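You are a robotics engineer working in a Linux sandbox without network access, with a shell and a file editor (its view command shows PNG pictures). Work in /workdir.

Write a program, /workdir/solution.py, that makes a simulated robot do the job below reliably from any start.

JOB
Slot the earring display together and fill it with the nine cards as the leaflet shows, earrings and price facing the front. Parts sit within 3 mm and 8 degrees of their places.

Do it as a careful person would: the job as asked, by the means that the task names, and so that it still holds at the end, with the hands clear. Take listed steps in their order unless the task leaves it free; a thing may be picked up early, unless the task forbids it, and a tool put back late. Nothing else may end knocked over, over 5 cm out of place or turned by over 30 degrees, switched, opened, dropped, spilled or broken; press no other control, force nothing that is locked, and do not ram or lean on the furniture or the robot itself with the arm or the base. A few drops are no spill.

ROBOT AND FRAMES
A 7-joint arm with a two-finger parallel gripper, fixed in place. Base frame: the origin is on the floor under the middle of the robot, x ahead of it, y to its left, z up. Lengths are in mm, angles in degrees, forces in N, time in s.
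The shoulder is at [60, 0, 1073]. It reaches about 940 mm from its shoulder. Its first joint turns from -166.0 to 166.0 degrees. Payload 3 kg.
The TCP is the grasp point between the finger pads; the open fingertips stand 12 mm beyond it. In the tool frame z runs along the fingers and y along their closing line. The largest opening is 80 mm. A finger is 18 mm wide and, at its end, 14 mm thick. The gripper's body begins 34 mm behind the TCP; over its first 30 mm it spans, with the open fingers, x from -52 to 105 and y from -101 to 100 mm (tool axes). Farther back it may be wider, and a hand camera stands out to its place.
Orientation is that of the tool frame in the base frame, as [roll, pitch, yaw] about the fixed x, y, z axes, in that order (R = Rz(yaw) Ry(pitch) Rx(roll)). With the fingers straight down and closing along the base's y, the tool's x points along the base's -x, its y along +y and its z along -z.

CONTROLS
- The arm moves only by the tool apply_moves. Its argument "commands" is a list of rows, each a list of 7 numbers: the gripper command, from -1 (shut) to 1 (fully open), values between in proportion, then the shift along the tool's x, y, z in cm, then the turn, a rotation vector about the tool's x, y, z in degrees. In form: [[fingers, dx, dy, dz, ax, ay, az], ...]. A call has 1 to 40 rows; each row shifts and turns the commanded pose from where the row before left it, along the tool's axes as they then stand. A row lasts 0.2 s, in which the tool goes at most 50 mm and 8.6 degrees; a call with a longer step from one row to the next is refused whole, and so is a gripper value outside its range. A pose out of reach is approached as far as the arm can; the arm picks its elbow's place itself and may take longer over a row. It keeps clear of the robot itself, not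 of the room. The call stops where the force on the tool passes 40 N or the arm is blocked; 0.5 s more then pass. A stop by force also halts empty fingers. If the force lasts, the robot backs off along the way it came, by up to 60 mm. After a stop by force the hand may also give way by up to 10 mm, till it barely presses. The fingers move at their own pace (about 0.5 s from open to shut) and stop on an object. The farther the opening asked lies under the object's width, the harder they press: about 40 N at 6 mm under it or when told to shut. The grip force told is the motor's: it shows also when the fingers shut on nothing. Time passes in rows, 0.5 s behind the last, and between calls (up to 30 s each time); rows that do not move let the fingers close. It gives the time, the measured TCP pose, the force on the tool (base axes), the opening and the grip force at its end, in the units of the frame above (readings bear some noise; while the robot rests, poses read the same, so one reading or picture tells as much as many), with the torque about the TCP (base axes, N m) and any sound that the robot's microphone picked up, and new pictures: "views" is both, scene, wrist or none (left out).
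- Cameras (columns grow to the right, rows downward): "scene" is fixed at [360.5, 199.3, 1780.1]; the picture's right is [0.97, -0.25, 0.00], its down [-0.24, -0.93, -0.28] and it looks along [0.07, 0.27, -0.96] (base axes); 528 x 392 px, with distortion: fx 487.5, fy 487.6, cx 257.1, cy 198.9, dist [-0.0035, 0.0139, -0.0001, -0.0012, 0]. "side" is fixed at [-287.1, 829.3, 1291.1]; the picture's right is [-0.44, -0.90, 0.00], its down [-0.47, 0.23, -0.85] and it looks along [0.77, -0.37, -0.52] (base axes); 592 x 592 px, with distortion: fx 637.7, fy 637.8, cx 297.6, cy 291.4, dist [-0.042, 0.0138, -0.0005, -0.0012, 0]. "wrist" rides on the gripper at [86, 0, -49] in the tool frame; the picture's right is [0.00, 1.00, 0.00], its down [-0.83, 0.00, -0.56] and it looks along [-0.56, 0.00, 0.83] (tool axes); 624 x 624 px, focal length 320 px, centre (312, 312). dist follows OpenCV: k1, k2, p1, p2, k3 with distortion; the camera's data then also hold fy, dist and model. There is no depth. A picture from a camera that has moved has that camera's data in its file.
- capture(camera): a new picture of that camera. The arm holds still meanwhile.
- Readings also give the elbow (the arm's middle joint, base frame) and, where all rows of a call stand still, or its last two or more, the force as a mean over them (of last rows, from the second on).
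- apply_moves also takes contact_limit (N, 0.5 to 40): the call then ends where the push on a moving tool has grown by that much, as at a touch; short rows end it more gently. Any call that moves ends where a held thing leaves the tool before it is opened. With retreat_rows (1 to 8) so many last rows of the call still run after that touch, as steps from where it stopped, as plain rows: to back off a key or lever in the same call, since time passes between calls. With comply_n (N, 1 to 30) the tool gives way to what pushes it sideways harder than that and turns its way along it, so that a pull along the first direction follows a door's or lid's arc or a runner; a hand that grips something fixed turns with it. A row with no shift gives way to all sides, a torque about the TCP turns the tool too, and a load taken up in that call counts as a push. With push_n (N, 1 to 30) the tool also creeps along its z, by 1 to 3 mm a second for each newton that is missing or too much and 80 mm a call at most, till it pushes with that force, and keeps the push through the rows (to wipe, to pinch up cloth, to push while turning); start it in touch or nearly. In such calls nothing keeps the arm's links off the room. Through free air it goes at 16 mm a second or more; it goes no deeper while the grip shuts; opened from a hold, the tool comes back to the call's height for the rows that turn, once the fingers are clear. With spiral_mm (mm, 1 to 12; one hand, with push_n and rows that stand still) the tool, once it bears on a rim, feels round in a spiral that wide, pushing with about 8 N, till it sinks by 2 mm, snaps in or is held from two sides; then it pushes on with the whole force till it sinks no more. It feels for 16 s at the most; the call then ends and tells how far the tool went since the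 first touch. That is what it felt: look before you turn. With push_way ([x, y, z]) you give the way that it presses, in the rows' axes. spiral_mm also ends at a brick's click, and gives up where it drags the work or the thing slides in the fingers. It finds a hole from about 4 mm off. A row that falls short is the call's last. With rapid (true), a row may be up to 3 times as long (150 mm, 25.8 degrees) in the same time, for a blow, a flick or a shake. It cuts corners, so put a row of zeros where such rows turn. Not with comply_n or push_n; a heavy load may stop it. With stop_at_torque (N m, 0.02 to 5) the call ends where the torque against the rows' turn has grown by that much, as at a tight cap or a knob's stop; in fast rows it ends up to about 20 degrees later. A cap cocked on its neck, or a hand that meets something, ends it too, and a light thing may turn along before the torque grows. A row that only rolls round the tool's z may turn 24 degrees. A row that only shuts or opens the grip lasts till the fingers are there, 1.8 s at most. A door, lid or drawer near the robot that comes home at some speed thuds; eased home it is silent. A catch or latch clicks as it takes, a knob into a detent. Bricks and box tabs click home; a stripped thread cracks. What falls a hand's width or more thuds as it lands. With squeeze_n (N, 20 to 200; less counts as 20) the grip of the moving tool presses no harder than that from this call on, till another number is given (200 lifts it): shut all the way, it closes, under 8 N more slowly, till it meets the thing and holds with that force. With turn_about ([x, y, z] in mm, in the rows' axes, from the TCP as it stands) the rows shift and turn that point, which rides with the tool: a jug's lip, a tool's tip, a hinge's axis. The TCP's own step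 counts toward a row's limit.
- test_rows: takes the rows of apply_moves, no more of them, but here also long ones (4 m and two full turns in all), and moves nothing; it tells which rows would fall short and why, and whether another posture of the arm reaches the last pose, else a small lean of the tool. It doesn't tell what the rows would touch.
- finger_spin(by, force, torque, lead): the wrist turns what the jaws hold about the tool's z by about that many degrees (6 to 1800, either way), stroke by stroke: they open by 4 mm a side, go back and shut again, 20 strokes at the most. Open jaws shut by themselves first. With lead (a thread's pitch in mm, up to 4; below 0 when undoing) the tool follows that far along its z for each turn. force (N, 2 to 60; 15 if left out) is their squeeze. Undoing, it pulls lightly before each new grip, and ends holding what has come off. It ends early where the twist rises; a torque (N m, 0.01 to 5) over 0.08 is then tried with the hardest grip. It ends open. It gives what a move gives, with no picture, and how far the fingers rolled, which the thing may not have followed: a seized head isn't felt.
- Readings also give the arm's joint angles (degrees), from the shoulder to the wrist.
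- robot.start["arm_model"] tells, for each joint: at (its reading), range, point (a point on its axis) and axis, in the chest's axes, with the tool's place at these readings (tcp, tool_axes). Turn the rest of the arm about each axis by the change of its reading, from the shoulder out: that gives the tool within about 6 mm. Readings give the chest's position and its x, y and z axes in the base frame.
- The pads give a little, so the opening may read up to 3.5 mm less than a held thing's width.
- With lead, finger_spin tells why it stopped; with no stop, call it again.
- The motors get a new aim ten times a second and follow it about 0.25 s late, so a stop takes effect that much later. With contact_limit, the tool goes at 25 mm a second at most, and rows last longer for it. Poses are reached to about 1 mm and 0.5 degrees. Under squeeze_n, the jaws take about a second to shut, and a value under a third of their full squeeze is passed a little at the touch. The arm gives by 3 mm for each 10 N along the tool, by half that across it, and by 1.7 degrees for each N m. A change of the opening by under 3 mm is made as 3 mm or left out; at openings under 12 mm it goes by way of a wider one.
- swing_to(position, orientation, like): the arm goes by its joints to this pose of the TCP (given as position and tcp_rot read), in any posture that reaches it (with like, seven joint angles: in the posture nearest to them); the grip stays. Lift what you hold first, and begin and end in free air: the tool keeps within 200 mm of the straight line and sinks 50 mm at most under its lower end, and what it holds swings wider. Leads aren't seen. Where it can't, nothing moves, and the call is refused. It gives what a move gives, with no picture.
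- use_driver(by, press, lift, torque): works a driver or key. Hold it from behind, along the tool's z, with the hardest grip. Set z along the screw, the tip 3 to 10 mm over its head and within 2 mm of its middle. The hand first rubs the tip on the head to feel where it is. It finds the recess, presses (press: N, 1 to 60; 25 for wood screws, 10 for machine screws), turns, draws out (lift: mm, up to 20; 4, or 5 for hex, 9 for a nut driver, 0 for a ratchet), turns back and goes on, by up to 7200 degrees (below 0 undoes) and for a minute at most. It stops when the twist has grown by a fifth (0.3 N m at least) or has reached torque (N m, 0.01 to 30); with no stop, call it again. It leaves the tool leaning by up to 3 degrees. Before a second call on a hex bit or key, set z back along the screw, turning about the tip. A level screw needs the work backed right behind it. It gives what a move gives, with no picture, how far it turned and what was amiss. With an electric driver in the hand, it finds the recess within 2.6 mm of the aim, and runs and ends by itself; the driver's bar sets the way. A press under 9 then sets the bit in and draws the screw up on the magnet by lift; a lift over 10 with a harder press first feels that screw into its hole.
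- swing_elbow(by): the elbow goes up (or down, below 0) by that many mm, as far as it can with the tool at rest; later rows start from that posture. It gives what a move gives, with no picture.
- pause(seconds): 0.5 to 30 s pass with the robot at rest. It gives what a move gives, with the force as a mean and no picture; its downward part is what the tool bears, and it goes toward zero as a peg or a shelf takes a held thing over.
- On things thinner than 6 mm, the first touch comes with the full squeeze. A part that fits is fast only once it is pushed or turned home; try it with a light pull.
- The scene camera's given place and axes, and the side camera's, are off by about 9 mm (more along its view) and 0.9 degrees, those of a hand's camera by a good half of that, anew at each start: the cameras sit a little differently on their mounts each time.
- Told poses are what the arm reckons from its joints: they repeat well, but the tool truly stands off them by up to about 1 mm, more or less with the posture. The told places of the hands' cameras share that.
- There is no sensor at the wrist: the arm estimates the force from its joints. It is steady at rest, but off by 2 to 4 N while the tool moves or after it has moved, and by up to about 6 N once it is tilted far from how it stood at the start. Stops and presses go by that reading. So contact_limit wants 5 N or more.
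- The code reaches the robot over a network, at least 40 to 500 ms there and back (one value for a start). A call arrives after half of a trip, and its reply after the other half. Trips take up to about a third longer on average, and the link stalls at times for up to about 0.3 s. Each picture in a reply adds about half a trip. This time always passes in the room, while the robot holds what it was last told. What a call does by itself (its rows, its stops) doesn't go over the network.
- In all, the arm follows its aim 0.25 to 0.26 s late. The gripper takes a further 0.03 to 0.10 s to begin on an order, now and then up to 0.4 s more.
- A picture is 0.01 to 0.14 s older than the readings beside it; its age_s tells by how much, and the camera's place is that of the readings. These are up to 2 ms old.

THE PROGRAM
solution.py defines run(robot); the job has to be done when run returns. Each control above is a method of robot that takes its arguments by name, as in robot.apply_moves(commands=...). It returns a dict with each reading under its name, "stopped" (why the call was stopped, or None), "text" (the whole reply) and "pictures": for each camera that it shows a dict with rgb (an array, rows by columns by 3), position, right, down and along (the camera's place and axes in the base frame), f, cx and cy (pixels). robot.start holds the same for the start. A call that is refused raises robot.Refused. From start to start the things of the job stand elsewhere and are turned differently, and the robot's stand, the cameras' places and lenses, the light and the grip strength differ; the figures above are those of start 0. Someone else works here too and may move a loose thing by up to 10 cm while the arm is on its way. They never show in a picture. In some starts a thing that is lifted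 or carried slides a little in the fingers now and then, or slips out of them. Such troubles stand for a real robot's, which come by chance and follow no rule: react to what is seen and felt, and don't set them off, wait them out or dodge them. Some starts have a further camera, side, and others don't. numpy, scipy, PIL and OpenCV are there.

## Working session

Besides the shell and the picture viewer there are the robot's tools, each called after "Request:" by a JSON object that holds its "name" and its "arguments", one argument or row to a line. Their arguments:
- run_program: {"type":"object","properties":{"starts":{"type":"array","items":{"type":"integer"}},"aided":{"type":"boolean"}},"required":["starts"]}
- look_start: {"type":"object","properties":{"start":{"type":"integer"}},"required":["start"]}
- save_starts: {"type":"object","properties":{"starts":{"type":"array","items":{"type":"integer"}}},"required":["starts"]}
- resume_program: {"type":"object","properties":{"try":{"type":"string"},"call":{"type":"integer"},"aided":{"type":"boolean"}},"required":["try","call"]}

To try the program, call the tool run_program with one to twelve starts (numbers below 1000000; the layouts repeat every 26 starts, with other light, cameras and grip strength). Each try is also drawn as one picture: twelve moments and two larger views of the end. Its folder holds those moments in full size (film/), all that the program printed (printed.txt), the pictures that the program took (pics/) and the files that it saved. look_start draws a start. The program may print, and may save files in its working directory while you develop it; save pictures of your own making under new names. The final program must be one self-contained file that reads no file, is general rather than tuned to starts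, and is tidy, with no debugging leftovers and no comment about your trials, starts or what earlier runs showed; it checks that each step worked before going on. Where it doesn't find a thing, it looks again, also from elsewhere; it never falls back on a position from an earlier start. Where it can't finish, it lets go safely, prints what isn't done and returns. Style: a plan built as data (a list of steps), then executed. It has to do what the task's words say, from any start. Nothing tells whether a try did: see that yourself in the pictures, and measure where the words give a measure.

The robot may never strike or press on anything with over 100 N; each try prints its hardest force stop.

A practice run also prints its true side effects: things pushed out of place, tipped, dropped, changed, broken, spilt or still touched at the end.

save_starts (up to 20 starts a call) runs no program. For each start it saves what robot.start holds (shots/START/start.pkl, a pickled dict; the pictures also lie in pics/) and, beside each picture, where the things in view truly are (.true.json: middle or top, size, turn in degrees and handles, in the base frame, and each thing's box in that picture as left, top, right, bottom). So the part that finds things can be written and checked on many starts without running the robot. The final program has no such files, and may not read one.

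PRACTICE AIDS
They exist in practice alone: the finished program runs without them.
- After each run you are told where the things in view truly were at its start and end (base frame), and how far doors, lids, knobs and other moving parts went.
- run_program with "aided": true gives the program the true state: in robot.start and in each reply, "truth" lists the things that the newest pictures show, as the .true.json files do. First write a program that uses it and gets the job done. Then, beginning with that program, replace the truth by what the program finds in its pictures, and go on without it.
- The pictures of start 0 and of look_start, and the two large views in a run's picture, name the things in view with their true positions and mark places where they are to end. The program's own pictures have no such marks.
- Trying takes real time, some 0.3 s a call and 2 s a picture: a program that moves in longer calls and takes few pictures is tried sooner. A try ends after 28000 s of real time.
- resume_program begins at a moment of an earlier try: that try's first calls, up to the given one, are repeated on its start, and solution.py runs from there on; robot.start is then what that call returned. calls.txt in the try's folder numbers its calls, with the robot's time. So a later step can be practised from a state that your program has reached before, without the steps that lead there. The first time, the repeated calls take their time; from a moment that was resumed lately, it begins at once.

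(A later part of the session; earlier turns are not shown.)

```bash
cd /workdir && cat src/a_geom.py src/c_arm.py dev/hooks.py
```

```text
"""Slots the earring display together and fills it with the nine cards.

Every part is found by fitting its outline to pictures of the hand camera. It is measured again
in the fingers over its place, set in by feel, and checked in a picture before the next step.
Poses are 4 x 4 matrices. The tray's frame has its origin under the middle of the display's
base, x to the display's right, y to its back and z up. Lengths are in mm, angles in degrees.
"""
from dataclasses import dataclass, replace
from functools import lru_cache
from itertools import chain, islice, product

import cv2
import numpy as np
from numpy.linalg import inv, norm
from scipy.ndimage import gaussian_filter
from scipy.signal import fftconvolve
from scipy.spatial.transform import Rotation


# ---------------------------------------------------------------- poses

def pose(rotation=np.eye(3), place=(0, 0, 0)):
    T = np.eye(4)
    T[:3, :3], T[:3, 3] = rotation, place
    return T


def shift(x=0.0, y=0.0, z=0.0):
    return pose(place=(x, y, z))


def spin(x=0.0, y=0.0, z=0.0):
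    return pose(Rotation.from_rotvec([x, y, z], degrees=True).as_matrix())


def twist(six):
    return shift(*six[:3]) @ spin(*six[3:6])


def twists(sixes):
    T = np.repeat(np.eye(4)[None], len(sixes), 0)
    T[:, :3, :3] = Rotation.from_rotvec(sixes[:, 3:], degrees=True).as_matrix()
    T[:, :3, 3] = sixes[:, :3]
    return T


def typical(poses):
    return pose(poses[0, :3, :3], poses[:, :3, 3].mean(0))[None]


def about(point, T):
    return shift(*point) @ T @ inv(shift(*point))


def rotvec(T):
    return Rotation.from_matrix(T[:3, :3]).as_rotvec(degrees=True)


def apply(T, points):
    return np.asarray(points, float) @ T[:3, :3].T + T[:3, 3]


def heading(vector):
    return np.degrees(np.arctan2(vector[1], vector[0]))


def wrap(angle):
    return (angle + 180) % 360 - 180


def levelled(T):
    return shift(*T[:3, 3]) @ spin(z=heading(T[:3, 1]) - 90)


def between(a, b):
    return np.degrees(np.arccos(np.clip(np.dot(a, b) / norm(a) / norm(b), -1, 1)))


def span(reach, step):
    """Evenly spaced values from -reach to reach, 0 among them."""
    return np.arange(-round(reach / step), round(reach / step) + 1) * step


def grid(*axes):
    return np.stack(np.meshgrid(*axes, indexing="ij"), -1).reshape(-1, len(axes)).astype(float)


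def box(x, y, z):
    """Two opposite corners; a single number stands for that much to either side."""
    return np.array([sorted(a) if np.ndim(a) else (-a, a) for a in (x, y, z)], float).T


def clearance(T, boxes, solids):
    """At least how far the boxes at the pose T are from the solids, each a pose with boxes."""
    frames = inv(T) @ np.array([S for S, parts in solids for _ in parts])
    theirs = np.concatenate([parts for _, parts in solids])
    sides = frames[:, :3, :3].transpose(0, 2, 1)
    middles = frames[:, :3, 3] + np.einsum("mi,mij->mj", theirs.mean(1), sides)
    own = np.broadcast_to(np.eye(3), sides.shape)
    slant = np.cross(own[:, :, None], sides[:, None]).reshape(-1, 9, 3)
    axes = np.concatenate([own, sides, slant], 1)
    length = norm(axes, axis=2, keepdims=True)
    axes = np.where(length > 1e-6, axes / np.maximum(length, 1e-6), (0, 0, 1))
    apart = np.abs(axes @ boxes.mean(1).T - axes @ middles[:, :, None])
    apart -= np.abs(axes) @ (boxes[:, 1] - boxes[:, 0]).T / 2
    apart -= np.abs(axes @ frames[:, :3, :3]) @ (theirs[:, 1] - theirs[:, 0])[:, :, None] / 2
    return apart.max(1).min()


# ---------------------------------------------------------------- the kit

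class Shape:
    """A kind of part, with its origin in the middle of its foot, x along it and -y its front.

    edges:   (end, end, normal of one face, normal of the other)
    boxes:   its bulk, for what it hides and what the hand must keep off
    spots:   (point, normal) where its colour shows
    holds:   (x, z) where the middle of the pads may take it, the best first
    width:   between the pads; opening: of the fingers on their way to it
    turns:   about its z, that leave it the same
    holder:  the box of the rack it is delivered in
    foot:    half the length of the edge with which a board stands in its slot
    marks:   (points, normal) of its lettering or slots, which tell its flips apart
    flips:   turns about its middle that leave its outline the same
    pinch:   (x, z, heading, width) where a stiff board that lies flat is taken by its edges
    rims:    (x, z, outward angle from z toward x) where a finger may reach round its outline
    """

    def __init__(self, name, colour, edges, boxes, spots, holds=(), width=0, opening=0,
                 turns=(0,), holder=None, foot=0, convex=True, marks=None, flips=(), pinch=None,
                 rims=()):
        self.name, self.colour, self.holder, self.convex = name, colour, holder, convex
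        self.holds, self.width, self.opening, self.turns = holds, width, opening, turns
        self.edges, self.boxes, self.foot = np.array(edges, float), np.array(boxes), foot
        self.spots, self.marks, self.pinch, self.rims = np.array(spots, float), marks, pinch, rims
        self.corners = np.unique(self.edges[:, :2].reshape(-1, 3), axis=0)
        self.middle = (self.corners.min(0) + self.corners.max(0)) / 2
        self.radius = norm(self.corners - self.middle, axis=1).max()
        self.flips = [about(self.middle, turn) for turn in (np.eye(4), *flips)]

    def samples(self, step):
        """Points along the edges, with their direction and the normals of both faces."""
        rows = []
        for a, b, n1, n2 in self.edges:
            length = norm(b - a)
            count = max(1, round(length / step))
            rows += [(a + (b - a) * (i + 0.5) / count, (b - a) / length, n1, n2)
                     for i in range(count)]
        return np.array(rows).transpose(1, 0, 2)


def prism(profile, thickness):
    """Edges of a board whose outline runs anticlockwise in x and z."""
    p = np.array(profile, float)
    along = np.roll(p, -1, 0) - p
    out = np.c_[along[:, 1], 0 * along[:, 0], -along[:, 0]] / norm(along, axis=1)[:, None]
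    h, edges = thickness / 2, []
    for i, (x, z) in enumerate(p):
        x2, z2 = p[i] + along[i]
        edges += [((x, s * h, z), (x2, s * h, z2), out[i], (0, s, 0)) for s in (-1, 1)]
        edges.append(((x, -h, z), (x, h, z), out[i - 1], out[i]))
    return edges


def board(length, thickness, height):
    x = length / 2
    return prism([(-x, 0), (x, 0), (x, height), (-x, height)], thickness)


def board_rims(length, height):
    x = length / 2
    return [(s * along, z, s * outward) for s in (-1, 1) for along, z, outward in (
        (3, height, 0), (10, height, 0), (x - 7, height, 0), (x, height - 3, 90),
        (x, height - 10, 90), (x, 12, 90), (x, 4, 90), (x - 7, 0, 180), (5, 0, 180))]


def slot(x, y, z, dx, dy):
    p = [(x + i * dx / 2, y + j * dy / 2, z) for i, j in ((-1, -1), (1, -1), (1, 1), (-1, 1))]
    return [(p[i - 1], p[i], (0, 0, 1), (0, 0, 1)) for i in range(4)]


def hole(radius, facets=12):
    p = [apply(spin(z=360 * k / facets), (radius, 0, 0)) for k in range(facets)]
    return [(p[i - 1], p[i], (0, 0, -1), (0, 0, -1)) for i in range(facets)]


def lathe(profile, facets, axis=(0, 0)):
    """Edges of a round thing whose outline (radius, z) runs from its foot to its top."""
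    def at(k, r, z):
        a = 2 * np.pi * k / facets
        return np.array([r * np.cos(a), r * np.sin(a), z])

    steps = np.diff(profile, axis=0)
    out = [(0, -1)] + [np.array([dz, -dr]) / np.hypot(dr, dz) for dr, dz in steps] + [(0, 1)]
    edges = []
    for k, (i, p) in product(range(facets), enumerate(profile)):
        edges.append((at(k, *p), at(k + 1, *p), at(k + 0.5, *out[i]), at(k + 0.5, *out[i + 1])))
        if i:
            edges.append((at(k, *profile[i - 1]), at(k, *p),
                          at(k - 0.5, *out[i]), at(k + 0.5, *out[i])))
    return [(a + (*axis, 0), b + (*axis, 0), n1, n2) for a, b, n1, n2 in edges]


def face_spots(points, thickness):
    return [((x, s * thickness / 2, z), (0, s, 0)) for x, z in points for s in (-1, 1)]


def top_spots(points, z):
    return [((x, y, z), (0, 0, 1)) for x, y in points]


HALF_TURNS = [spin(x=180), spin(y=180), spin(z=180)]
BASE = Shape(
    "base", "wood",
    board(250, 170, 14) + slot(-90, 15, 13, 6.9, 91.4) + slot(90, 15, 13, 6.9, 91.4)
    + slot(0, -68, 13, 111.4, 4.9)
    + [e for x in (-102, 102) for e in lathe([(3, 14), (3, 23.5)], 12, (x, -66))],
    [box(125, 85, (0, 14))],
    top_spots(product((-115, -40, 40, 115), (-50, 75)), 14))
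SIDE = Shape(
    "side", "brown",
    prism([(-45, 0), (45, 0), (45, 10), (60, 10)]
          + [(x + dx, z + dz) for x, z in ((38, 92), (-2, 62), (-42, 32))
             for dx, dz in ((22, 0), (12.7, 0), (11.3, -6), (-11.3, -6), (-12.7, 0), (-18, 0))]
          + [(-60, 10), (-45, 10)], 6),
    [box(45, 3, (0, 26)), box(60, 3, (10, 26)), box((-20, 60), 3, (10, 56)),
     box((20, 60), 3, (10, 86))]
    + [box(x, 3, (z - 8, z)) for x, z in (((-60, -53.5), 32), ((-30.5, -20), 32),
                                          ((-20, -13.5), 62), ((9.5, 20), 62),
                                          ((20, 26.5), 92), ((49.5, 60), 92))],
    face_spots([(-52, 19), (-30, 19), (-12, 49), (10, 49), (0, 25), (28, 79), (52, 79), (52, 50),
                (52, 22)], 6) + top_spots([(38, 0)], 86)
    + [((60, 0, z), (1, 0, 0)) for z in (25, 50, 75)],
    [(30, 68), (44, 78)], 6, 21, holder=box(62, 10, (0, 10)), foot=45, convex=False,
    pinch=(40, 76, 0, 40),
    rims=[(38, 86, 0), (60, 75, 90), (60, 45, 90), (20, 78, -90), (0, 56, 0),
          (-42, 26, 0), (-60, 20, -90), (-30, 0, 180), (0, 0, 180), (30, 0, 180)])
RAIL = Shape(
    "rail", "wood",
    board(230, 22, 20) + [e for x in (-70, 0, 70) for e in slot(x, 0, 19, 52.8, 2.0)],
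    [box(115, 11, (0, 20))],
    top_spots(product((-108, -70, -35, 35, 70, 108), (-6, 6)), 20)
    + face_spots([(x, 11) for x in (-105, -35, 35, 105)], 22),
    [(0, 10), (-35, 10), (35, 10)], 22, 31, turns=(0, 180),
    marks=(grid((-80, -60, -10, 10, 60, 80), span(3, 0.75), [20]), (0, 0, 1)),
    flips=[spin(x=a) for a in (90, 180, 270)])
CONE = Shape(
    "cone", "brown", lathe([(12.5, 0), (12.5, 13), (3.5, 48), (1.2, 50)], 24) + hole(3.6),
    [box(10.5, 10.5, (0, 18)), box(7.5, 7.5, (18, 34)), box(4, 4, (34, 50))],
    [((r * c, r * s, z), (c, s, 0.1)) for r, z in ((8, 7), (7, 20), (3, 36))
     for c, s in ((1, 0), (0, 1), (-1, 0), (0, -1))],
    [(0, 12), (0, 16)], 25, 40, turns=range(0, 360, 15))
PLAQUE = Shape(
    "plaque", "purple", board(109.6, 3.6, 33.8), [box(55, 2, (0, 34))],
    [((x, -2, 31), (0, -1, 0)) for x in (-50, -25, 0, 25, 50)]
    + top_spots([(x, 0) for x in (-45, -25, 25, 45)], 34),
    [(0, 34), (-30, 34), (30, 34)], 4, 19, holder=box(60, 8, (0, 10)), foot=55,
    marks=(grid(span(44, 2), [-1.8], (20.5, 22, 24)), (0, -1, 0)), flips=HALF_TURNS,
    pinch=(0, 17, 90, 34), rims=board_rims(109.6, 33.8))
CARDS = {colour: Shape(
    colour + " card", colour, board(52, 1.6, 72),
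    [box(26, 0.8, (0, 72)), box(21, (-4.2, -1), (22, 52))],
    face_spots([(-22, 68), (0, 69), (22, 68), (-22, 54), (22, 54), (0, 52), (0, 20)], 1.6)
    + [((26 * s, 0, z), (s, 0, 0)) for z in (20, 40, 60) for s in (-1, 1)],
    [(0, 61.5), (-20, 66), (20, 66)], 1.6, 17, holder=box(38, 8, (0, 12)), foot=26, convex=False,
    marks=(grid(span(16, 1.6), [-0.8], (60, 62, 64)), (0, -1, 0)), flips=HALF_TURNS,
    rims=board_rims(52, 72))
    for colour in ("pink", "teal", "black")}

# Hue, saturation and value ranges. A hue range may pass through 0.
COLOURS = {
    "mat": ((195, 260), (0.08, 0.60), (0.10, 0.85)),
    "wood": ((27, 75), (0.12, 0.75), (0.28, 1.0)),
    "brown": ((355, 33), (0.42, 1.0), (0.10, 1.0)),
    "pink": ((305, 14), (0.14, 0.62), (0.28, 1.0)),
    "teal": ((135, 200), (0.26, 1.0), (0.15, 1.0)),
    "purple": ((255, 352), (0.20, 1.0), (0.10, 1.0)),
    "black": ((0, 360), (0.0, 0.50), (0.0, 0.33)),
}


def colour_mask(rgb, colour):
    h, s, v = cv2.split(cv2.cvtColor(cv2.GaussianBlur(rgb.astype(np.float32) / 255, (0, 0), 0.8),
                                     cv2.COLOR_RGB2HSV))
    (h0, h1), (s0, s1), (v0, v1) = COLOURS[colour]
    hue = (h >= h0) & (h <= h1) if h0 < h1 else (h >= h0) | (h <= h1)
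    return hue & (s >= s0) & (s <= s1) & (v >= v0) & (v <= v1 + 0.01)


def finger_boxes(gap):
    g = gap / 2
    return np.array([box(x, (s * (g + y0), s * (g + y1)), z) for s in (-1, 1)
                     for x, y0, y1, z in ((9.3, 0, 14.3, (-5.5, 12)), (10, 7, 20, (-14, -5.5)),
                                          (10.5, 10, 27, (-34, -14)))])


HAND_BOXES = np.array([
    box(24, 101, (-50, -34)), box(32, 101, (-140, -50)), box((-53, 0), 26, (-90, -45)),
    box((78, 97), 14, (-80, -45)), box((78, 107), 14, (-80, -56)), box((0, 90), 8, (-100, -64)),
    box(50, 55, (-260, -95))])


@dataclass(eq=False)
class Thing:
    """A part at a pose, with how well that pose fitted the pictures and its guess.

    It stands in its rack, or rests on something flat, or is astray and may lie any way.
    """
    shape: Shape
    T: np.ndarray
    racked: bool = False
    astray: bool = False
    quality: float = 0.0
    surprise: float = 0.0

    @property
    def rack(self):
        return levelled(self.T), self.shape.holder[None]

    @property
    def middle(self):
        return apply(self.T, self.shape.middle)

    @property
    def corners(self):
        return apply(self.T, self.shape.corners)

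    @property
    def solid(self):
        return self.T, self.shape.boxes

    @property
    def lowest(self):
        return self.corners[:, 2].min()


# ---------------------------------------------------------------- moving

WRIST_MIDDLE, WRIST_RANGE = -45.0, 160.0
CAMERA = (86, 0, -49)
SHOULDER, ARM_LENGTH, HAND_LENGTH, WRIST_OFFSET = np.array([60, 0, 1073]), 716.0, 207.0, 88.0


class Mishap(Exception):
    """Something went wrong that a new look and a new try may mend."""


class Lost(Mishap):
    """A part was looked for everywhere."""


def hand(x, y, z, yaw=0.0, pitch=0.0):
    """A pose of the tool, fingers down. At yaw 0 they close along x and the camera looks to +y.

    A positive pitch raises the camera's side of the hand.
    """
    return shift(x, y, z) @ spin(z=yaw + 90) @ spin(y=180) @ spin(y=pitch)


def spare_reach(tool):
    """How much farther the arm could stretch with the tool at this pose."""
    x, y, z = apply(inv(tool), SHOULDER)
    return ARM_LENGTH - np.hypot(z + HAND_LENGTH, np.hypot(x, y) - WRIST_OFFSET)


def lean(tool):
    return between(tool[:3, 2], (0, 0, -1))


def backed_off(tool, by):
    """The tool, drawn that far upward along the faces of its pads."""
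    up = tool[2, :3] * (1, 0, 1)
    return tool @ shift(*by * up / norm(up))


class Arm:
    """The arm and its camera; held is the part in the fingers, at its pose in the tool frame."""

    def __init__(self, robot):
        self.robot, self.mount = robot, np.eye(4)
        self.opening = min(robot.start["finger_gap"], 80.0)
        self.held, self.held_gap = None, 0.0
        self.read(robot.start)

    def read(self, reply):
        rotation = Rotation.from_euler("xyz", reply["tcp_rot"], degrees=True).as_matrix()
        self.T = pose(rotation, reply["position"])
        self.gap, self.joints = reply["finger_gap"], reply["joint angles"]
        self.stopped = reply["stopped"]
        if self.held and self.gap < min(self.held_gap, self.held.shape.width) / 4:
            name, self.held = self.held.shape.name, None
            raise Mishap(f"the {name} slipped out of the fingers")

    def wrist_at(self, tool):
        """How far from its middle the last joint would about be with the tool at this pose."""
        return wrap(self.joints[6] - WRIST_MIDDLE + heading(tool[:3, 3]) - heading(self.T[:3, 3])
                    - heading(tool[:3, 1]) + heading(self.T[:3, 1]))

    def path(self, goals, step=40.0, eased=True, start=None):
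        """The poses, a row apart, on straight ways through the goals; the wrist never winds up."""
        path = [self.T if start is None else start]
        for goal in goals:
            start = path[-1]
            yaw = self.wrist_at(start) - self.wrist_at(goal) \
                + wrap(heading(goal[:3, 3]) - heading(start[:3, 3]))
            tilt = rotvec(inv(start) @ spin(z=-yaw) @ goal)
            way = goal[:3, 3] - start[:3, 3]
            size = max(norm(way) / step, (abs(yaw) + norm(tilt)) / 8.0)
            count = max(1, int(np.ceil(size * (1.3 if eased else 1))))
            for t in np.arange(1, count + 1) / count:
                t -= 0.3 * eased * np.sin(2 * np.pi * t) / (2 * np.pi)
                rotation = (spin(z=yaw * t) @ start @ spin(*tilt * t))[:3, :3]
                path.append(pose(rotation, start[:3, 3] + way * t))
        return path

    def follow(self, path, **options):
        steps = [inv(a) @ b for a, b in zip(path, path[1:])]
        rows = [[self.opening / 40 - 1, *map(float, s[:3, 3] / 10), *map(float, rotvec(s))]
                for s in steps]
        for first in range(0, len(rows), 40):
            self.read(self.robot.apply_moves(commands=rows[first:first + 40], **options))
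            if self.stopped:
                return False
        miss = inv(path[-1]) @ self.T
        return norm(miss[:3, 3]) < 6 and norm(rotvec(miss)) < 3

    def move(self, *goals, step=40.0):
        """Goes through the poses in free air; tells whether it got to the last."""
        return self.follow(self.path(goals, step))

    def feel(self, goal, limit=7.0, step=5.0):
        """Goes slowly to the pose; tells whether it got there without a touch."""
        return self.follow(self.path([goal], step, eased=False), contact_limit=limit)

    def settle(self, goal, tip, within=0.3, tries=5):
        """Nudges the tool until its point tip is over that point's place in the goal."""
        for _ in range(tries):
            miss = apply(goal, tip) - apply(self.T, tip)
            tilt = rotvec(goal @ inv(self.T))
            if norm(miss[:2]) < within and abs(miss[2]) < 1 and np.abs(tilt).max() < 0.45:
                return
            tilt = np.where(np.abs(tilt) > 0.25, tilt, 0)
            self.move(shift(*0.75 * miss) @ about(apply(self.T, tip), spin(*0.75 * tilt)) @ self.T)

    def raise_elbow(self):
        """Over many moves the elbow drifts aside, which would cost the arm its reach."""
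        if abs(self.joints[2]) > 30:
            self.read(self.robot.swing_elbow(by=300))

    def grip(self, opening):
        self.opening, self.held = opening, None
        self.follow([self.T, self.T])
        self.held_gap = self.gap

    def shot(self):
        picture = self.robot.capture(camera="wrist")["pictures"]["wrist"]
        return Shot(picture, self.T, self.gap, self.mount)


# ======== development hooks
import pickle as _pk, time as _time
_n=[0]; _log=open('log.txt','a'); _job=[None]; _t0=_time.time()
def _fmt(a):
    if isinstance(a,(np.ndarray,tuple,list)) and len(a) and not isinstance(a[0],str): return '('+' '.join('%.1f'%v for v in np.ravel(a))+')'
    if isinstance(a,(float,np.floating)): return '%.2f'%a
    return str(a)
def note(*a):
    print('[s%d c%d]'%(_n[0],_calls[0]),*map(_fmt,a),file=_log,flush=True)
_calls=[0]
_shot=Arm.shot
def _save_shot(self):
    _r=self.robot.capture(camera='wrist'); s=Shot(_r['pictures']['wrist'],self.T,self.gap,self.mount); _n[0]+=1; _calls[0]+=1; s.n=_n[0]; j=_job[0]
    state=dict(tray=j.tray,loose=[(t.shape.name,t.T,t.racked,t.astray) for t in j.loose],joints=self.joints,placed={k:(t.shape.name,t.T) for k,t in j.placed.items()},held=self.held and (self.held.shape.name,self.held.T),emptied=[(t.shape.name,t.T) for t in j.emptied])
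    _pk.dump(dict(pic=dict(rgb=s.rgb,f=s.f,cx=312.,cy=312.,position=s.told[:3,3],right=s.told[:3,0],down=s.told[:3,1],along=s.told[:3,2]),tool=s.tool,gap=self.gap,mount=self.mount,state=state,truth=_r.get('truth')),open(f's{_n[0]:03d}.pkl','wb'))
    return s
Arm.shot=_save_shot
_read=Arm.read
def _log_read(self,reply):
    _calls[0]+=1; self.reply=reply
    t=reply.get('text','')
    if (reply['stopped'] and 'as much as was asked' not in t): note('   reply:',reply['stopped'][8:70],'gap',reply['finger_gap'],'F',np.array(reply['wrist_force']))
    open('replies.txt','a').write('c%d %s\n'%(_calls[0],t.replace('\n',' | ')))
    _read(self,reply)
Arm.read=_log_read
_init=Job.__init__
def _keep(self,robot):
    _job[0]=self; _init(self,robot)
Job.__init__=_keep
```

```bash
cd /workdir && sed -n 600,620p src/d_job.py; cat dev/land.py dev/x_drop.py dev/x_some.py dev/x_load.py dev/oj.py; cat rc.sh lg.sh; ls runs | tail -30; grep -n "MAT_X\|TRAY_EDGE\|TABLE_" src/b_vision.py | head
```

```text
        flat = resting(shape, FLAT[int(lying[2, 1] < 0)])
        start, turn = apply(lying, shape.middle) * (1, 1, 0), wrap(heading(lying[:3, 2]) + 90)
        options = []
        for x, wait in product(start[0] + span(120, 15), (0.3, 0.6)):
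            move = (np.clip(x, -340, 340), brink(shape), 0) - start
            path = [self.tray @ shift(*start + t * move) @ spin(z=turn * min(1, (1 - t) / (1 - wait)))
                    for t in np.linspace(0, 1, 13)]
            rooms = [min(8, clearance(T @ flat, shape.boxes, self.obstacles(part))) for T in path]
            if rooms[-1] > 7 and all(np.diff(np.minimum(rooms, 2)) > -0.5):
                for yaw in (90, -90, 0):
                    tools = [T @ hand(0, 0, 17, yaw) for T in path]
                    if all(self.room(T, SPREAD, part) > 1 and spare_reach(T) > 5 for T in tools) and \
                            all(abs(self.arm.wrist_at(T)) < WRIST_RANGE for T in tools):
                        options.append((norm(move) / 20 - np.mean(rooms) - abs(yaw) / 90, tools))
        return min(options, key=lambda o: o[0], default=[None])[-1]

    def stopovers(self, part):
        """Lists of spots where a part may be put down to be taken anew, the most useful first.

        A board goes into an empty rack, or else is laid or tipped flat at the brink of the tray.
        A cone is stood up on the mat, leaning no more than lets it fall upright, or else laid so
exec(open('/workdir/dev/common.py').read())
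import re
ims=[]
for path in sorted(glob.glob('/workdir/runs/'+sys.argv[1])):
    run=os.path.basename(path)
    ph=[l for l in open(path+'/log.txt') if 'PHOTO' in l]
    if not ph: continue
    n=int(re.search(r's(\d+)',ph[-1]).group(1)); s=load(run,n)
    im=overlay(s,[],scale=1); cv2.putText(im,run[4:]+" s%d"%n,(5,460),0,0.6,(255,0,0),2); ims.append(im[100:470])
sheet(ims,3)

# ======== induced drops (practice only)
import os as _os
_rng=np.random.default_rng(int.from_bytes(_os.urandom(4),'little'))
_DROP={}          # step name -> fraction of the carry
_now=[None]
_put=Job.put
def _drop_put(self,spot):
    name=_now[0]
    if name in _DROP and norm(spot.T[:3,3]-self.seat(next(s for s in PLAN if s.name==name)).T[:3,3])<1:
        u=_DROP.pop(name); arm=self.arm; follow=Arm.follow
        def dropping(a,path,**o):
            Arm.follow=follow
            k=int(np.clip(round(u*(len(path)-1)),1,len(path)-1)); path=list(path[:k+3]); path+=[path[-1]]*2
            steps=[inv(x)@y for x,y in zip(path,path[1:])]
            rows=[[(0 if i<k-1 else a.held.shape.width+10)/40-1,*map(float,s[:3,3]/10),*map(float,rotvec(s))] for i,s in enumerate(steps)]
            held,a.held=a.held,None
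            for f in range(0,len(rows),40): a.read(a.robot.apply_moves(commands=rows[f:f+40]))
            note('DROP',name,u,apply(inv(self.tray),(path[k]@held.T)[:3,3]))
            a.grip(0)
            raise Mishap(f"the {held.shape.name} slipped out of the fingers")
        Arm.follow=dropping
    return _put(self,spot)
Job.put=_drop_put
_attempt=Job.attempt
def _named(self,step):
    _now[0]=step.name; return _attempt(self,step)
Job.attempt=_named

def run(robot):
    job=Job(robot); job.find_base(); job.survey()
    for i,lo,hi in _DROPS: _DROP[PLAN[i].name]=_rng.uniform(lo,hi)
    for i in _STEPS:
        step=PLAN[i]; note('==',step.name)
        try: job.carry_out(step)
        except Mishap as why:
            note('GAVE UP',why); print('GAVE UP',why)
            if job.arm.held or i<5: break
    job.stand_down(); job.travel(job.tray@hand(40,-50,250,0,10)); job.arm.shot(); note('PHOTO')

# ======== take up a saved state (practice only)
def load_job(robot,path):
    d=_pk.load(open(path,'rb')); st=d['state']; SH={s.name:s for s in (BASE,SIDE,RAIL,CONE,PLAQUE,*CARDS.values())}
    j=Job(robot); j.arm.mount=d['mount']
    j.placed={k:Thing(SH[n],T) for k,(n,T) in st['placed'].items()}; j.base=j.placed['base']
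    j.loose=[Thing(SH[n],T,*r,quality=1.0) for n,T,*r in st['loose']]; j.emptied=[Thing(SH[n],T,True) for n,T in st['emptied']]
    return j
exec(open('/workdir/dev/common.py').read())
exec(open('/workdir/src/c_arm.py').read()+open('/workdir/src/d_job.py').read())
def note(*a): print(*a)
def job_at(shot):
    st=shot.d['state']; j=Job.__new__(Job); a=j.arm=Arm.__new__(Arm)
    a.T,a.gap,a.opening,a.held,a.mount=shot.tool,shot.d['gap'],shot.d['gap'],None,shot.mount
    a.joints=st.get('joints') or [0]*6+[WRIST_MIDDLE+wrap(heading(a.T[:3,3])-heading(a.T[:3,1])+90+45)]
    j.placed={k:Thing(SH[n],T) for k,(n,T) in st['placed'].items()}; j.base=j.placed['base']
    j.loose=[Thing(SH[n],T,*r) for n,T,*r in st['loose']]; j.emptied=[Thing(SH[n],T,True) for n,T in st['emptied']]
    j.phantoms,j.shunned,j.lost=[],[],[]
    return j
STEP={s.name:s for s in PLAN}
def tell(j,part,step):
    j.loose=[t for t in j.loose if t.shape is not part.shape or t.racked]+[part]; t0=time.time()
    try: p,g,s=j.choose(part.shape,j.seat(step))
    except Mishap as e: print('  ',e); return
    B=inv(j.tray)
    if p is not part: print('   other part')
    elif g is None: print('   slide',(B@s[0])[:3,3],(B@s[-1])[:3,3])
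    else: print('   grasp',inv(g.held)[:3,3],g.T[:3,2],'lean %.0f open %.0f'%(lean(p.T@g.T),g.opening),'->',(B@s.T)[:3,3],(B@s.T)[:3,2],s.depth,'%.1fs'%(time.time()-t0))
#!/usr/bin/env python3
"""rc.sh RUN [step]: compact story of the steps with a mishap."""
import sys,re,glob
for path in sorted(glob.glob(f'/workdir/runs/{sys.argv[1]}')):
    steps=[[]]; print('##',path[14:])
    for l in open(f'{path}/log.txt'):
        tag,_,t=l.strip().partition('] ')
        if t.startswith('=='): steps.append([])
        steps[-1].append((tag[1:].split()[0],t.strip(),tag[1:].split()[1]))
    for st in steps[1:]:
        if not any(t.startswith('MISHAP') for _,t,_ in st) or len(sys.argv)>2 and sys.argv[2] not in st[0][1]: continue
        out=[]; on=False; nin=0
        for s,t,c in st:
            v=[float(x) for x in re.findall(r'-?\d+\.\d+',t)]; r=lambda a:'('+' '.join('%.0f'%x for x in a)+')'; r1=lambda a:'('+' '.join('%.1f'%x for x in a).replace('0.','.').replace('-.0','0').replace('.0','')+')'
            if t.startswith('=='): out.append(t[3:].replace(' card of the','').replace(' row','')+':')
            if t.startswith('MISHAP'):
                on=True; out.append(f'[{s}]!'+re.sub(r'the |\w+ card |out of the fingers','',t[7:])[:34])
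            if t.startswith('reply') and 'left the tool' not in t: out.append(f'[{c} {t[7:].split("tool")[-1][:26]}]')
            if not on: continue
            if t.startswith('search'): out.append('srch%.2f'%v[-1])
            if t.startswith('stray'): out[-1]+='/%.2f'%v[-1]
            if t.startswith('lies'): out.append(f'\n  [{s}]lies{r(v[:3])}n{r1(v[3:6])}top{r1(v[6:9])}q{v[9]}')
            if t.startswith('grasp'): out.append(f'G{r(v[:3])}{r1(v[3:6])}l{v[6]:.0f}')
            if t.startswith('grip'): out.append(f'[{c}]gap{v[0]}')
            if t.startswith('slide'): out.append(f'[{c}]slide{r(v[:2])}>{r(v[3:5])}{v[-1]:.0f}deg')
            if t.startswith('slid '): out.append(f'slid{r(v[:3])}')
            if t.startswith('stopover'): out.append(f'stop{r(v[:3])}')
            if t.startswith('in ('): out.append('in%.0f'%v[-1])
            if t.startswith('home'): out.append('h%.0f'%v[-1])
            if t.startswith('check') and v[2]>0.4: out.append('CHECK%.1f/%.0f/%.2f'%tuple(v))
            if t.startswith('GAVE'): out.append('GAVE UP')
        print(' '.join(out))
#!/usr/bin/env python3
"""lg.sh RUN [all|step]: the steps of a run in which something stood out."""
import sys,re,glob
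full=len(sys.argv)>2
for path in sorted(glob.glob(f'/workdir/runs/{sys.argv[1]}')):
    steps=[[]]; print('##',path[14:])
    for l in open(f'{path}/log.txt'):
        tag,_,t=l.strip().partition('] ')
        if t.startswith('=='): steps.append([])
        steps[-1].append((tag[1:],t))
    for st in steps:
        T=[t for _,t in st]; why=[]
        n=lambda k:sum(t.startswith(k) for t in T)
        if n('MISHAP') or n('in (')>3 or n('home')>2 or n('look')>3 or n('stopover') or n('search'): why.append('!')
        num=lambda t:[float(x) for x in re.findall(r'-?\d+\.\d+',t)]
        for t in T:
            v=num(t)
            if t.startswith('in hand') and (abs(v[2])>2 or max(v[6:8])<0.5): why.append('hand z%.1f q%.2f/%.2f'%(v[2],v[6],v[7]))
            if t.startswith('track') and max(map(abs,v[:2]))>1.5 and v[6]>.7: why.append('track %.1f %.1f'%tuple(v[:2]))
            if t.startswith('support') and (max(map(abs,v[:2]))>1.8 or v[6]<0.8): why.append(t)
            if t.startswith('check') and (v[0]>2.2 or v[2]<0.8): why.append(t)
            if t.startswith('review') and (v[3]>2 or v[5]<0.7): why.append(t[:26]+' %.1f q%.2f'%(v[3],v[5]))
        if full and (sys.argv[2]=='all' or sys.argv[2] in T[0]):
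            print(' '.join(f'[{a}] {t[:150]}' if t.startswith(('==','MISHAP','in hand','look')) else t[:150] for a,t in st if not t.startswith(('found','review'))))
        elif why and not full:
            print(T[0][3:].replace(' card of the','').replace(' row','')[:20],f'[{st[0][0]}]',' ; '.join([w for w in why if w!='!'][:5]),'| in',n('in ('),'home',n('home'),'look',n('look'),*[t[7:] for t in T if t.startswith('MISHAP')][:4],*['stopover']*n('stopover'),*['search']*(n('search')>0))
    if not full: print('ins',''.join(str(min(9,sum(t.startswith('in (') for _,t in st))) for st in steps[1:]),'homes',''.join(str(min(9,sum(t.startswith('home') for _,t in st))) for st in steps[1:]),open(f'{path}/printed.txt').read().strip().split('\n')[-1][:60])
021_start43
022_start0
022_start1
022_start32
022_start33
022_start34
023_start0
023_start32
024_start0
025_start0
026_start0
027_start0
027_start32
028_start0
029_start32
030_start0
031_start0
032_start0
033_start0
034_start0
035_start0
036_start0
037_start0
038_start0
038_start32
039_start0
040_start0
041_start0
042_start0
043_start0
360:MAT_X, MAT_Y, RIM = 392, (-130, 112), 8
361:TRAY_EDGE, TABLE_DROP, TABLE_EDGE = MAT_Y[0] - RIM, 9, -155
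366:    return np.maximum(np.abs(x) - MAT_X, np.maximum(MAT_Y[0] - y, y - MAT_Y[1]))
```

```bash
cd /workdir && cat /tmp/x3.py; ls runs/043_start0 | head -20; python3 dev/land.py 2>&1 | tail -40
```

```text
def run(robot):
    job=Job(robot); job.find_base(); job.survey(); arm=job.arm; tray=job.tray@shift(z=14); B=inv(tray); shape=CARDS['black']; hard=[]
    def card():
        r=robot.capture(camera='wrist'); t=min((t for t in r['truth'] if 'black' in t['name']),key=lambda t:norm(t['centre']-arm.T[:3,3])); return apply(B,t['centre']).round(1),t['tilt'],(t['yaw']-heading(tray[:3,0])+45)%90-45
    def stop():
        if arm.stopped: hard.append(arm.stopped[11:17]+(arm.stopped.split('limit at ')[1][:3] if 'limit at' in arm.stopped else ' left' if 'left' in arm.stopped else ' touch'))
    def tip(held,face):
        T=tray@shift(0,-15,0)@spin(x=20)@spin(z=180*face); job.travel(shift(z=15)@T@inv(held)); arm.feel(shift(z=-8)@T@inv(held),step=3.0); arm.grip(30); arm.move(shift(z=60)@arm.T)
    def push(goal):
        c,_,a=card(); arm.opening=20; T=tray@shift(c[0],c[1],0)@spin(z=a)@hand(0,36+9+5,12)
        arm.move(shift(z=25)@arm.T,shift(z=25)@T); arm.feel(shift(z=-3)@T,5.0,2.0); z=arm.T[2,3]-T[2,3]+0.4
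        arm.move(shift(z=z)@T); arm.follow(arm.path([tray@hand(c[0]*0.7,goal+36+9,12+z)],4.0,False,start=arm.T),contact_limit=12.0); stop(); arm.move(tray@shift(0,3,0)@B@arm.T,tray@shift(0,3,40)@B@arm.T)
        c2,_,a2=card(); return 'p%.0f>%.0f(%.0f)'%(c[1],c2[1],a2)
    part=min((t for t in job.loose if t.shape is shape),key=lambda t:apply(B,t.middle)[1]); job.pick(part,job.way(part,[Spot(job.base,shift(0,-15,14))])[1]); face=_V[0][-1]; tip(arm.held.T,face)
    for slant,deep,sq,n,out,upto,opt,nxt in _V:
        hard.clear(); tag=''
        for _ in range(2):
            if card()[0][1]>-59: tag+=push(-63)
        c,tilt,a=card(); up=1-2*face
        if c[1]>-58 or tilt<87 or c[2]<0: print(tag,'bad place',c,tilt,hard); return
        p=Thing(shape,tray@shift(c[0],c[1],0.8 if face else 4.2)@spin(z=a)@spin(x=90)@spin(z=180*face)@shift(z=-36),astray=True)
        rim=shift(19*face,0,72); t=1.6
        def tool(k,yaw):
            left=slant*(1-k); gap=(t+deep*np.sin(np.radians(left)))/np.cos(np.radians(left))
            return p.T@rim@about((0,0,-72),spin(x=-up*slant*k))@shift(0,-up*t/2,k*out)@spin(x=-up*left)@hand(0,up*(gap/2+2.5*(1-k)),12-deep,yaw),gap
        yaw=min((90,270),key=lambda y:abs(arm.wrist_at(tool(0,y)[0]))); T,gap=tool(0,yaw)
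        arm.opening=gap+8; arm.move(shift(z=20)@arm.T,backed_off(T,25)); arm.settle(backed_off(T,10),np.zeros(3),0.6); arm.feel(T); arm.feel(shift(z=-3.5)@T,5.0,1.0); off=shift(*(arm.T-T)[:3,3])
        arm.opening=0; t0=arm.reply['t']
        path=[arm.T]+[tray@shift(0.8*(i%2==0),0,0)@B@arm.T for i in range(2)]+[off@tool(k,yaw)[0] for k in upto*(np.arange(1,n+1)/n)**1.5]
        arm.follow(path,squeeze_n=sq,**opt); stop(); dt=arm.reply['t']-t0
        arm.follow([arm.T,arm.T],squeeze_n=200); arm.move(shift(z=30)@arm.T,step=10); stop(); c2,tilt,_=card(); z=apply(inv(arm.T),apply(tray,c2))[2]; ok=z<52
        print(tag,(slant,deep,sq,n,out,upto,*opt.values(),face),'gap',arm.gap,'depth %.1f'%(48-z) if ok else 'MISS %.0f'%(c2[1]-c[1]),'%.1fs'%dt,hard,flush=True)
        if ok: face=nxt; tip(shift(z=z)@inv(rim@hand(0,0,-36,yaw)),face)
calls.txt
film
film.png
log.txt
pics
printed.txt
replies.txt
s001.pkl
s002.pkl
s003.pkl
s004.pkl
s005.pkl
s006.pkl
s007.pkl
s008.pkl
s009.pkl
s010.pkl
s011.pkl
solution.py
Traceback (most recent call last):
  File "/workdir/dev/land.py", line 4, in <module>
    for path in sorted(glob.glob('/workdir/runs/'+sys.argv[1])):
                                                  ~~~~~~~~^^^
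IndexError: list index out of range
```

```bash
cd /workdir && for d in runs/0[0-3]*; do [ -f $d/log.txt ] && awk -v r=$(basename $d) '/DROP|slipped/{d=1; if ($0 ~ /DROP/) n=$4" "$5; else n=$5" "$6} /\] lies/{ if(d && $NF>0.8){print r, n, $4,$5,$6,$7,$8,$9,$10,$11,$12,$NF; d=0}}' $d/log.txt; done | sed 's/_start/_/; s/\.0 / /g' | head -50; sed -n 355,419p src/b_vision.py
```

```text
023_0 teal card (264.8 -0.5 15.4) (0 -0 1.0) (-0 -1 -0.0) 0.98
023_0 black card (336.1 -27.1 44.9) (0 0.9 0.5) (0.4 -0.5 0.8) 0.89
023_32 pink card (187.1 -59.9 6.4) (-0.1 -0 1.0) (0.8 -0.6 0.1) 1.00
027_0 pink card (156.5 -53.8 8.9) (0.2 -0 1.0) (0.7 -0.7 -0.1) 0.99
027_0 teal card (158.7 -42.3 13.3) (0.2 -0 1.0) (0.9 -0.4 -0.2) 0.93
027_0 black card (256.1 -51.8 12.3) (-0 -0 1.0) (-0 -1 -0.0) 0.97
027_0 pink card (166.3 37.8 15.8) (-0 -0 1.0) (0 -1 -0.0) 1.00
027_0 teal card (159.2 -41.9 13.6) (0.2 -0 1.0) (0.9 -0.4 -0.2) 0.92
027_0 black card (201.3 -0.6 15.5) (-0 0.2 1.0) (0 -1 0.2) 0.94
027_32 teal card (213.4 -50.1 12.2) (-0 -0 1.0) (0 -1 -0.0) 0.99
027_32 black card (318.1 -44.8 12.1) (-0 0 1.0) (-0 -1 0.0) 0.94
027_32 pink card (205.8 59.5 19.2) (0.2 0.1 1.0) (-0.1 -1 0.1) 0.97
027_32 teal card (129 9.2 34.0) (0.9 0.1 0.3) (-0.3 -0 0.9) 0.98
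027_32 black card (169.4 36.3 12.7) (0.1 0.4 -0.9) (1 -0.1 0.1) 0.95
        if norm(mark - marks, axis=2).max(1).min() > apart:
            marks = np.concatenate([marks, mark[None]])
            yield T


MAT_X, MAT_Y, RIM = 392, (-130, 112), 8
TRAY_EDGE, TABLE_DROP, TABLE_EDGE = MAT_Y[0] - RIM, 9, -155


def off_mat(x, y):
    """How far points of the tray's frame lie outside its mat."""
    return np.maximum(np.abs(x) - MAT_X, np.maximum(MAT_Y[0] - y, y - MAT_Y[1]))


def tray_in(picture):
    """Roughly the tray's frame and how well it fits, from a fixed camera's picture.

    The tray shows as a blue mat with the pale base in its middle and its front to the robot.
    """
    step, camera = 6.0, told_camera(picture)
    masks = [colour_mask(picture["rgb"], c).astype(np.float32) for c in ("mat", "wood")]
    xs = span(1100, step)
    offsets = grid(span(450, step), span(450, step))
    side = len(span(450, step))

    def seen_from_above(z):
        q = apply(inv(camera), grid(xs, xs, [z]))
        flat = q[:, :2] / np.maximum(q[:, 2:], 1)
        r2 = np.minimum((flat ** 2).sum(1, keepdims=True), 1)
        k = picture.get("dist", (0, 0))
        pixels = flat * (1 + k[0] * r2 + k[1] * r2 ** 2) * picture["f"] \
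            + (picture["cx"], picture["cy"])
        pixels = pixels.reshape(len(xs), len(xs), 2).astype(np.float32)
        return [cv2.remap(m, pixels, None, cv2.INTER_LINEAR) for m in masks]

    def best_at(z, yaws):
        mat, wood = seen_from_above(z)
        results = []
        for yaw in yaws:
            u, v = (offsets @ spin(z=yaw)[:2, :2]).T.reshape(2, side, side)
            out = off_mat(u, v) + 5
            base = (np.abs(u) < 125) & (np.abs(v) < 85)
            on_mat = 1.0 * (out < 0) - 2.5 * base - 2.0 * ((out > 0) & (out < 40))
            on_wood = 1.0 * base - 1.0 * ((np.abs(u) < 150) & (out < 0) & ~base)
            score = fftconvolve(mat, on_mat[::-1, ::-1], "same") \
                + fftconvolve(wood, on_wood[::-1, ::-1], "same")
            i, j = np.unravel_index(score.argmax(), score.shape)
            T = shift(xs[i], xs[j], z) @ spin(z=yaw)
            if T[:2, 1] @ T[:2, 3] > 0:
                results.append((score[i, j] / (out < 0).sum(), yaw, T))
        return max(results, key=lambda r: r[0], default=(0, 0, np.eye(4)))

    _, yaw, _ = max((best_at(z, range(0, 360, 6)) for z in (650, 800)), key=lambda r: r[0])
    score, _, T = max((best_at(z, yaw + span(4.5, 1.5)) for z in range(550, 951, 20)),
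                      key=lambda r: r[0])
    return T, score


def base_in(shot, near, reach, height, turn):
    """The base as one shot shows it, within that reach, height and turn of the pose near."""
    turns = [spin(z=heading(near[:3, 0]) + a) for a in span(turn, 1.5)]
    places = apply(near, grid(span(reach, 3), span(reach, 3), span(height, height / 8)))
    fits = [fit(Thing(BASE, T), [shot], [], (10, 10, 10, 1.5, 1.5, 3), T, (8, 6, 4, 2))
            for T in islice(distinct(rank(BASE, [shot], turns, places), BASE, 4), 3)]
    return max(fits, key=lambda t: t.quality, default=Thing(BASE, near))
```

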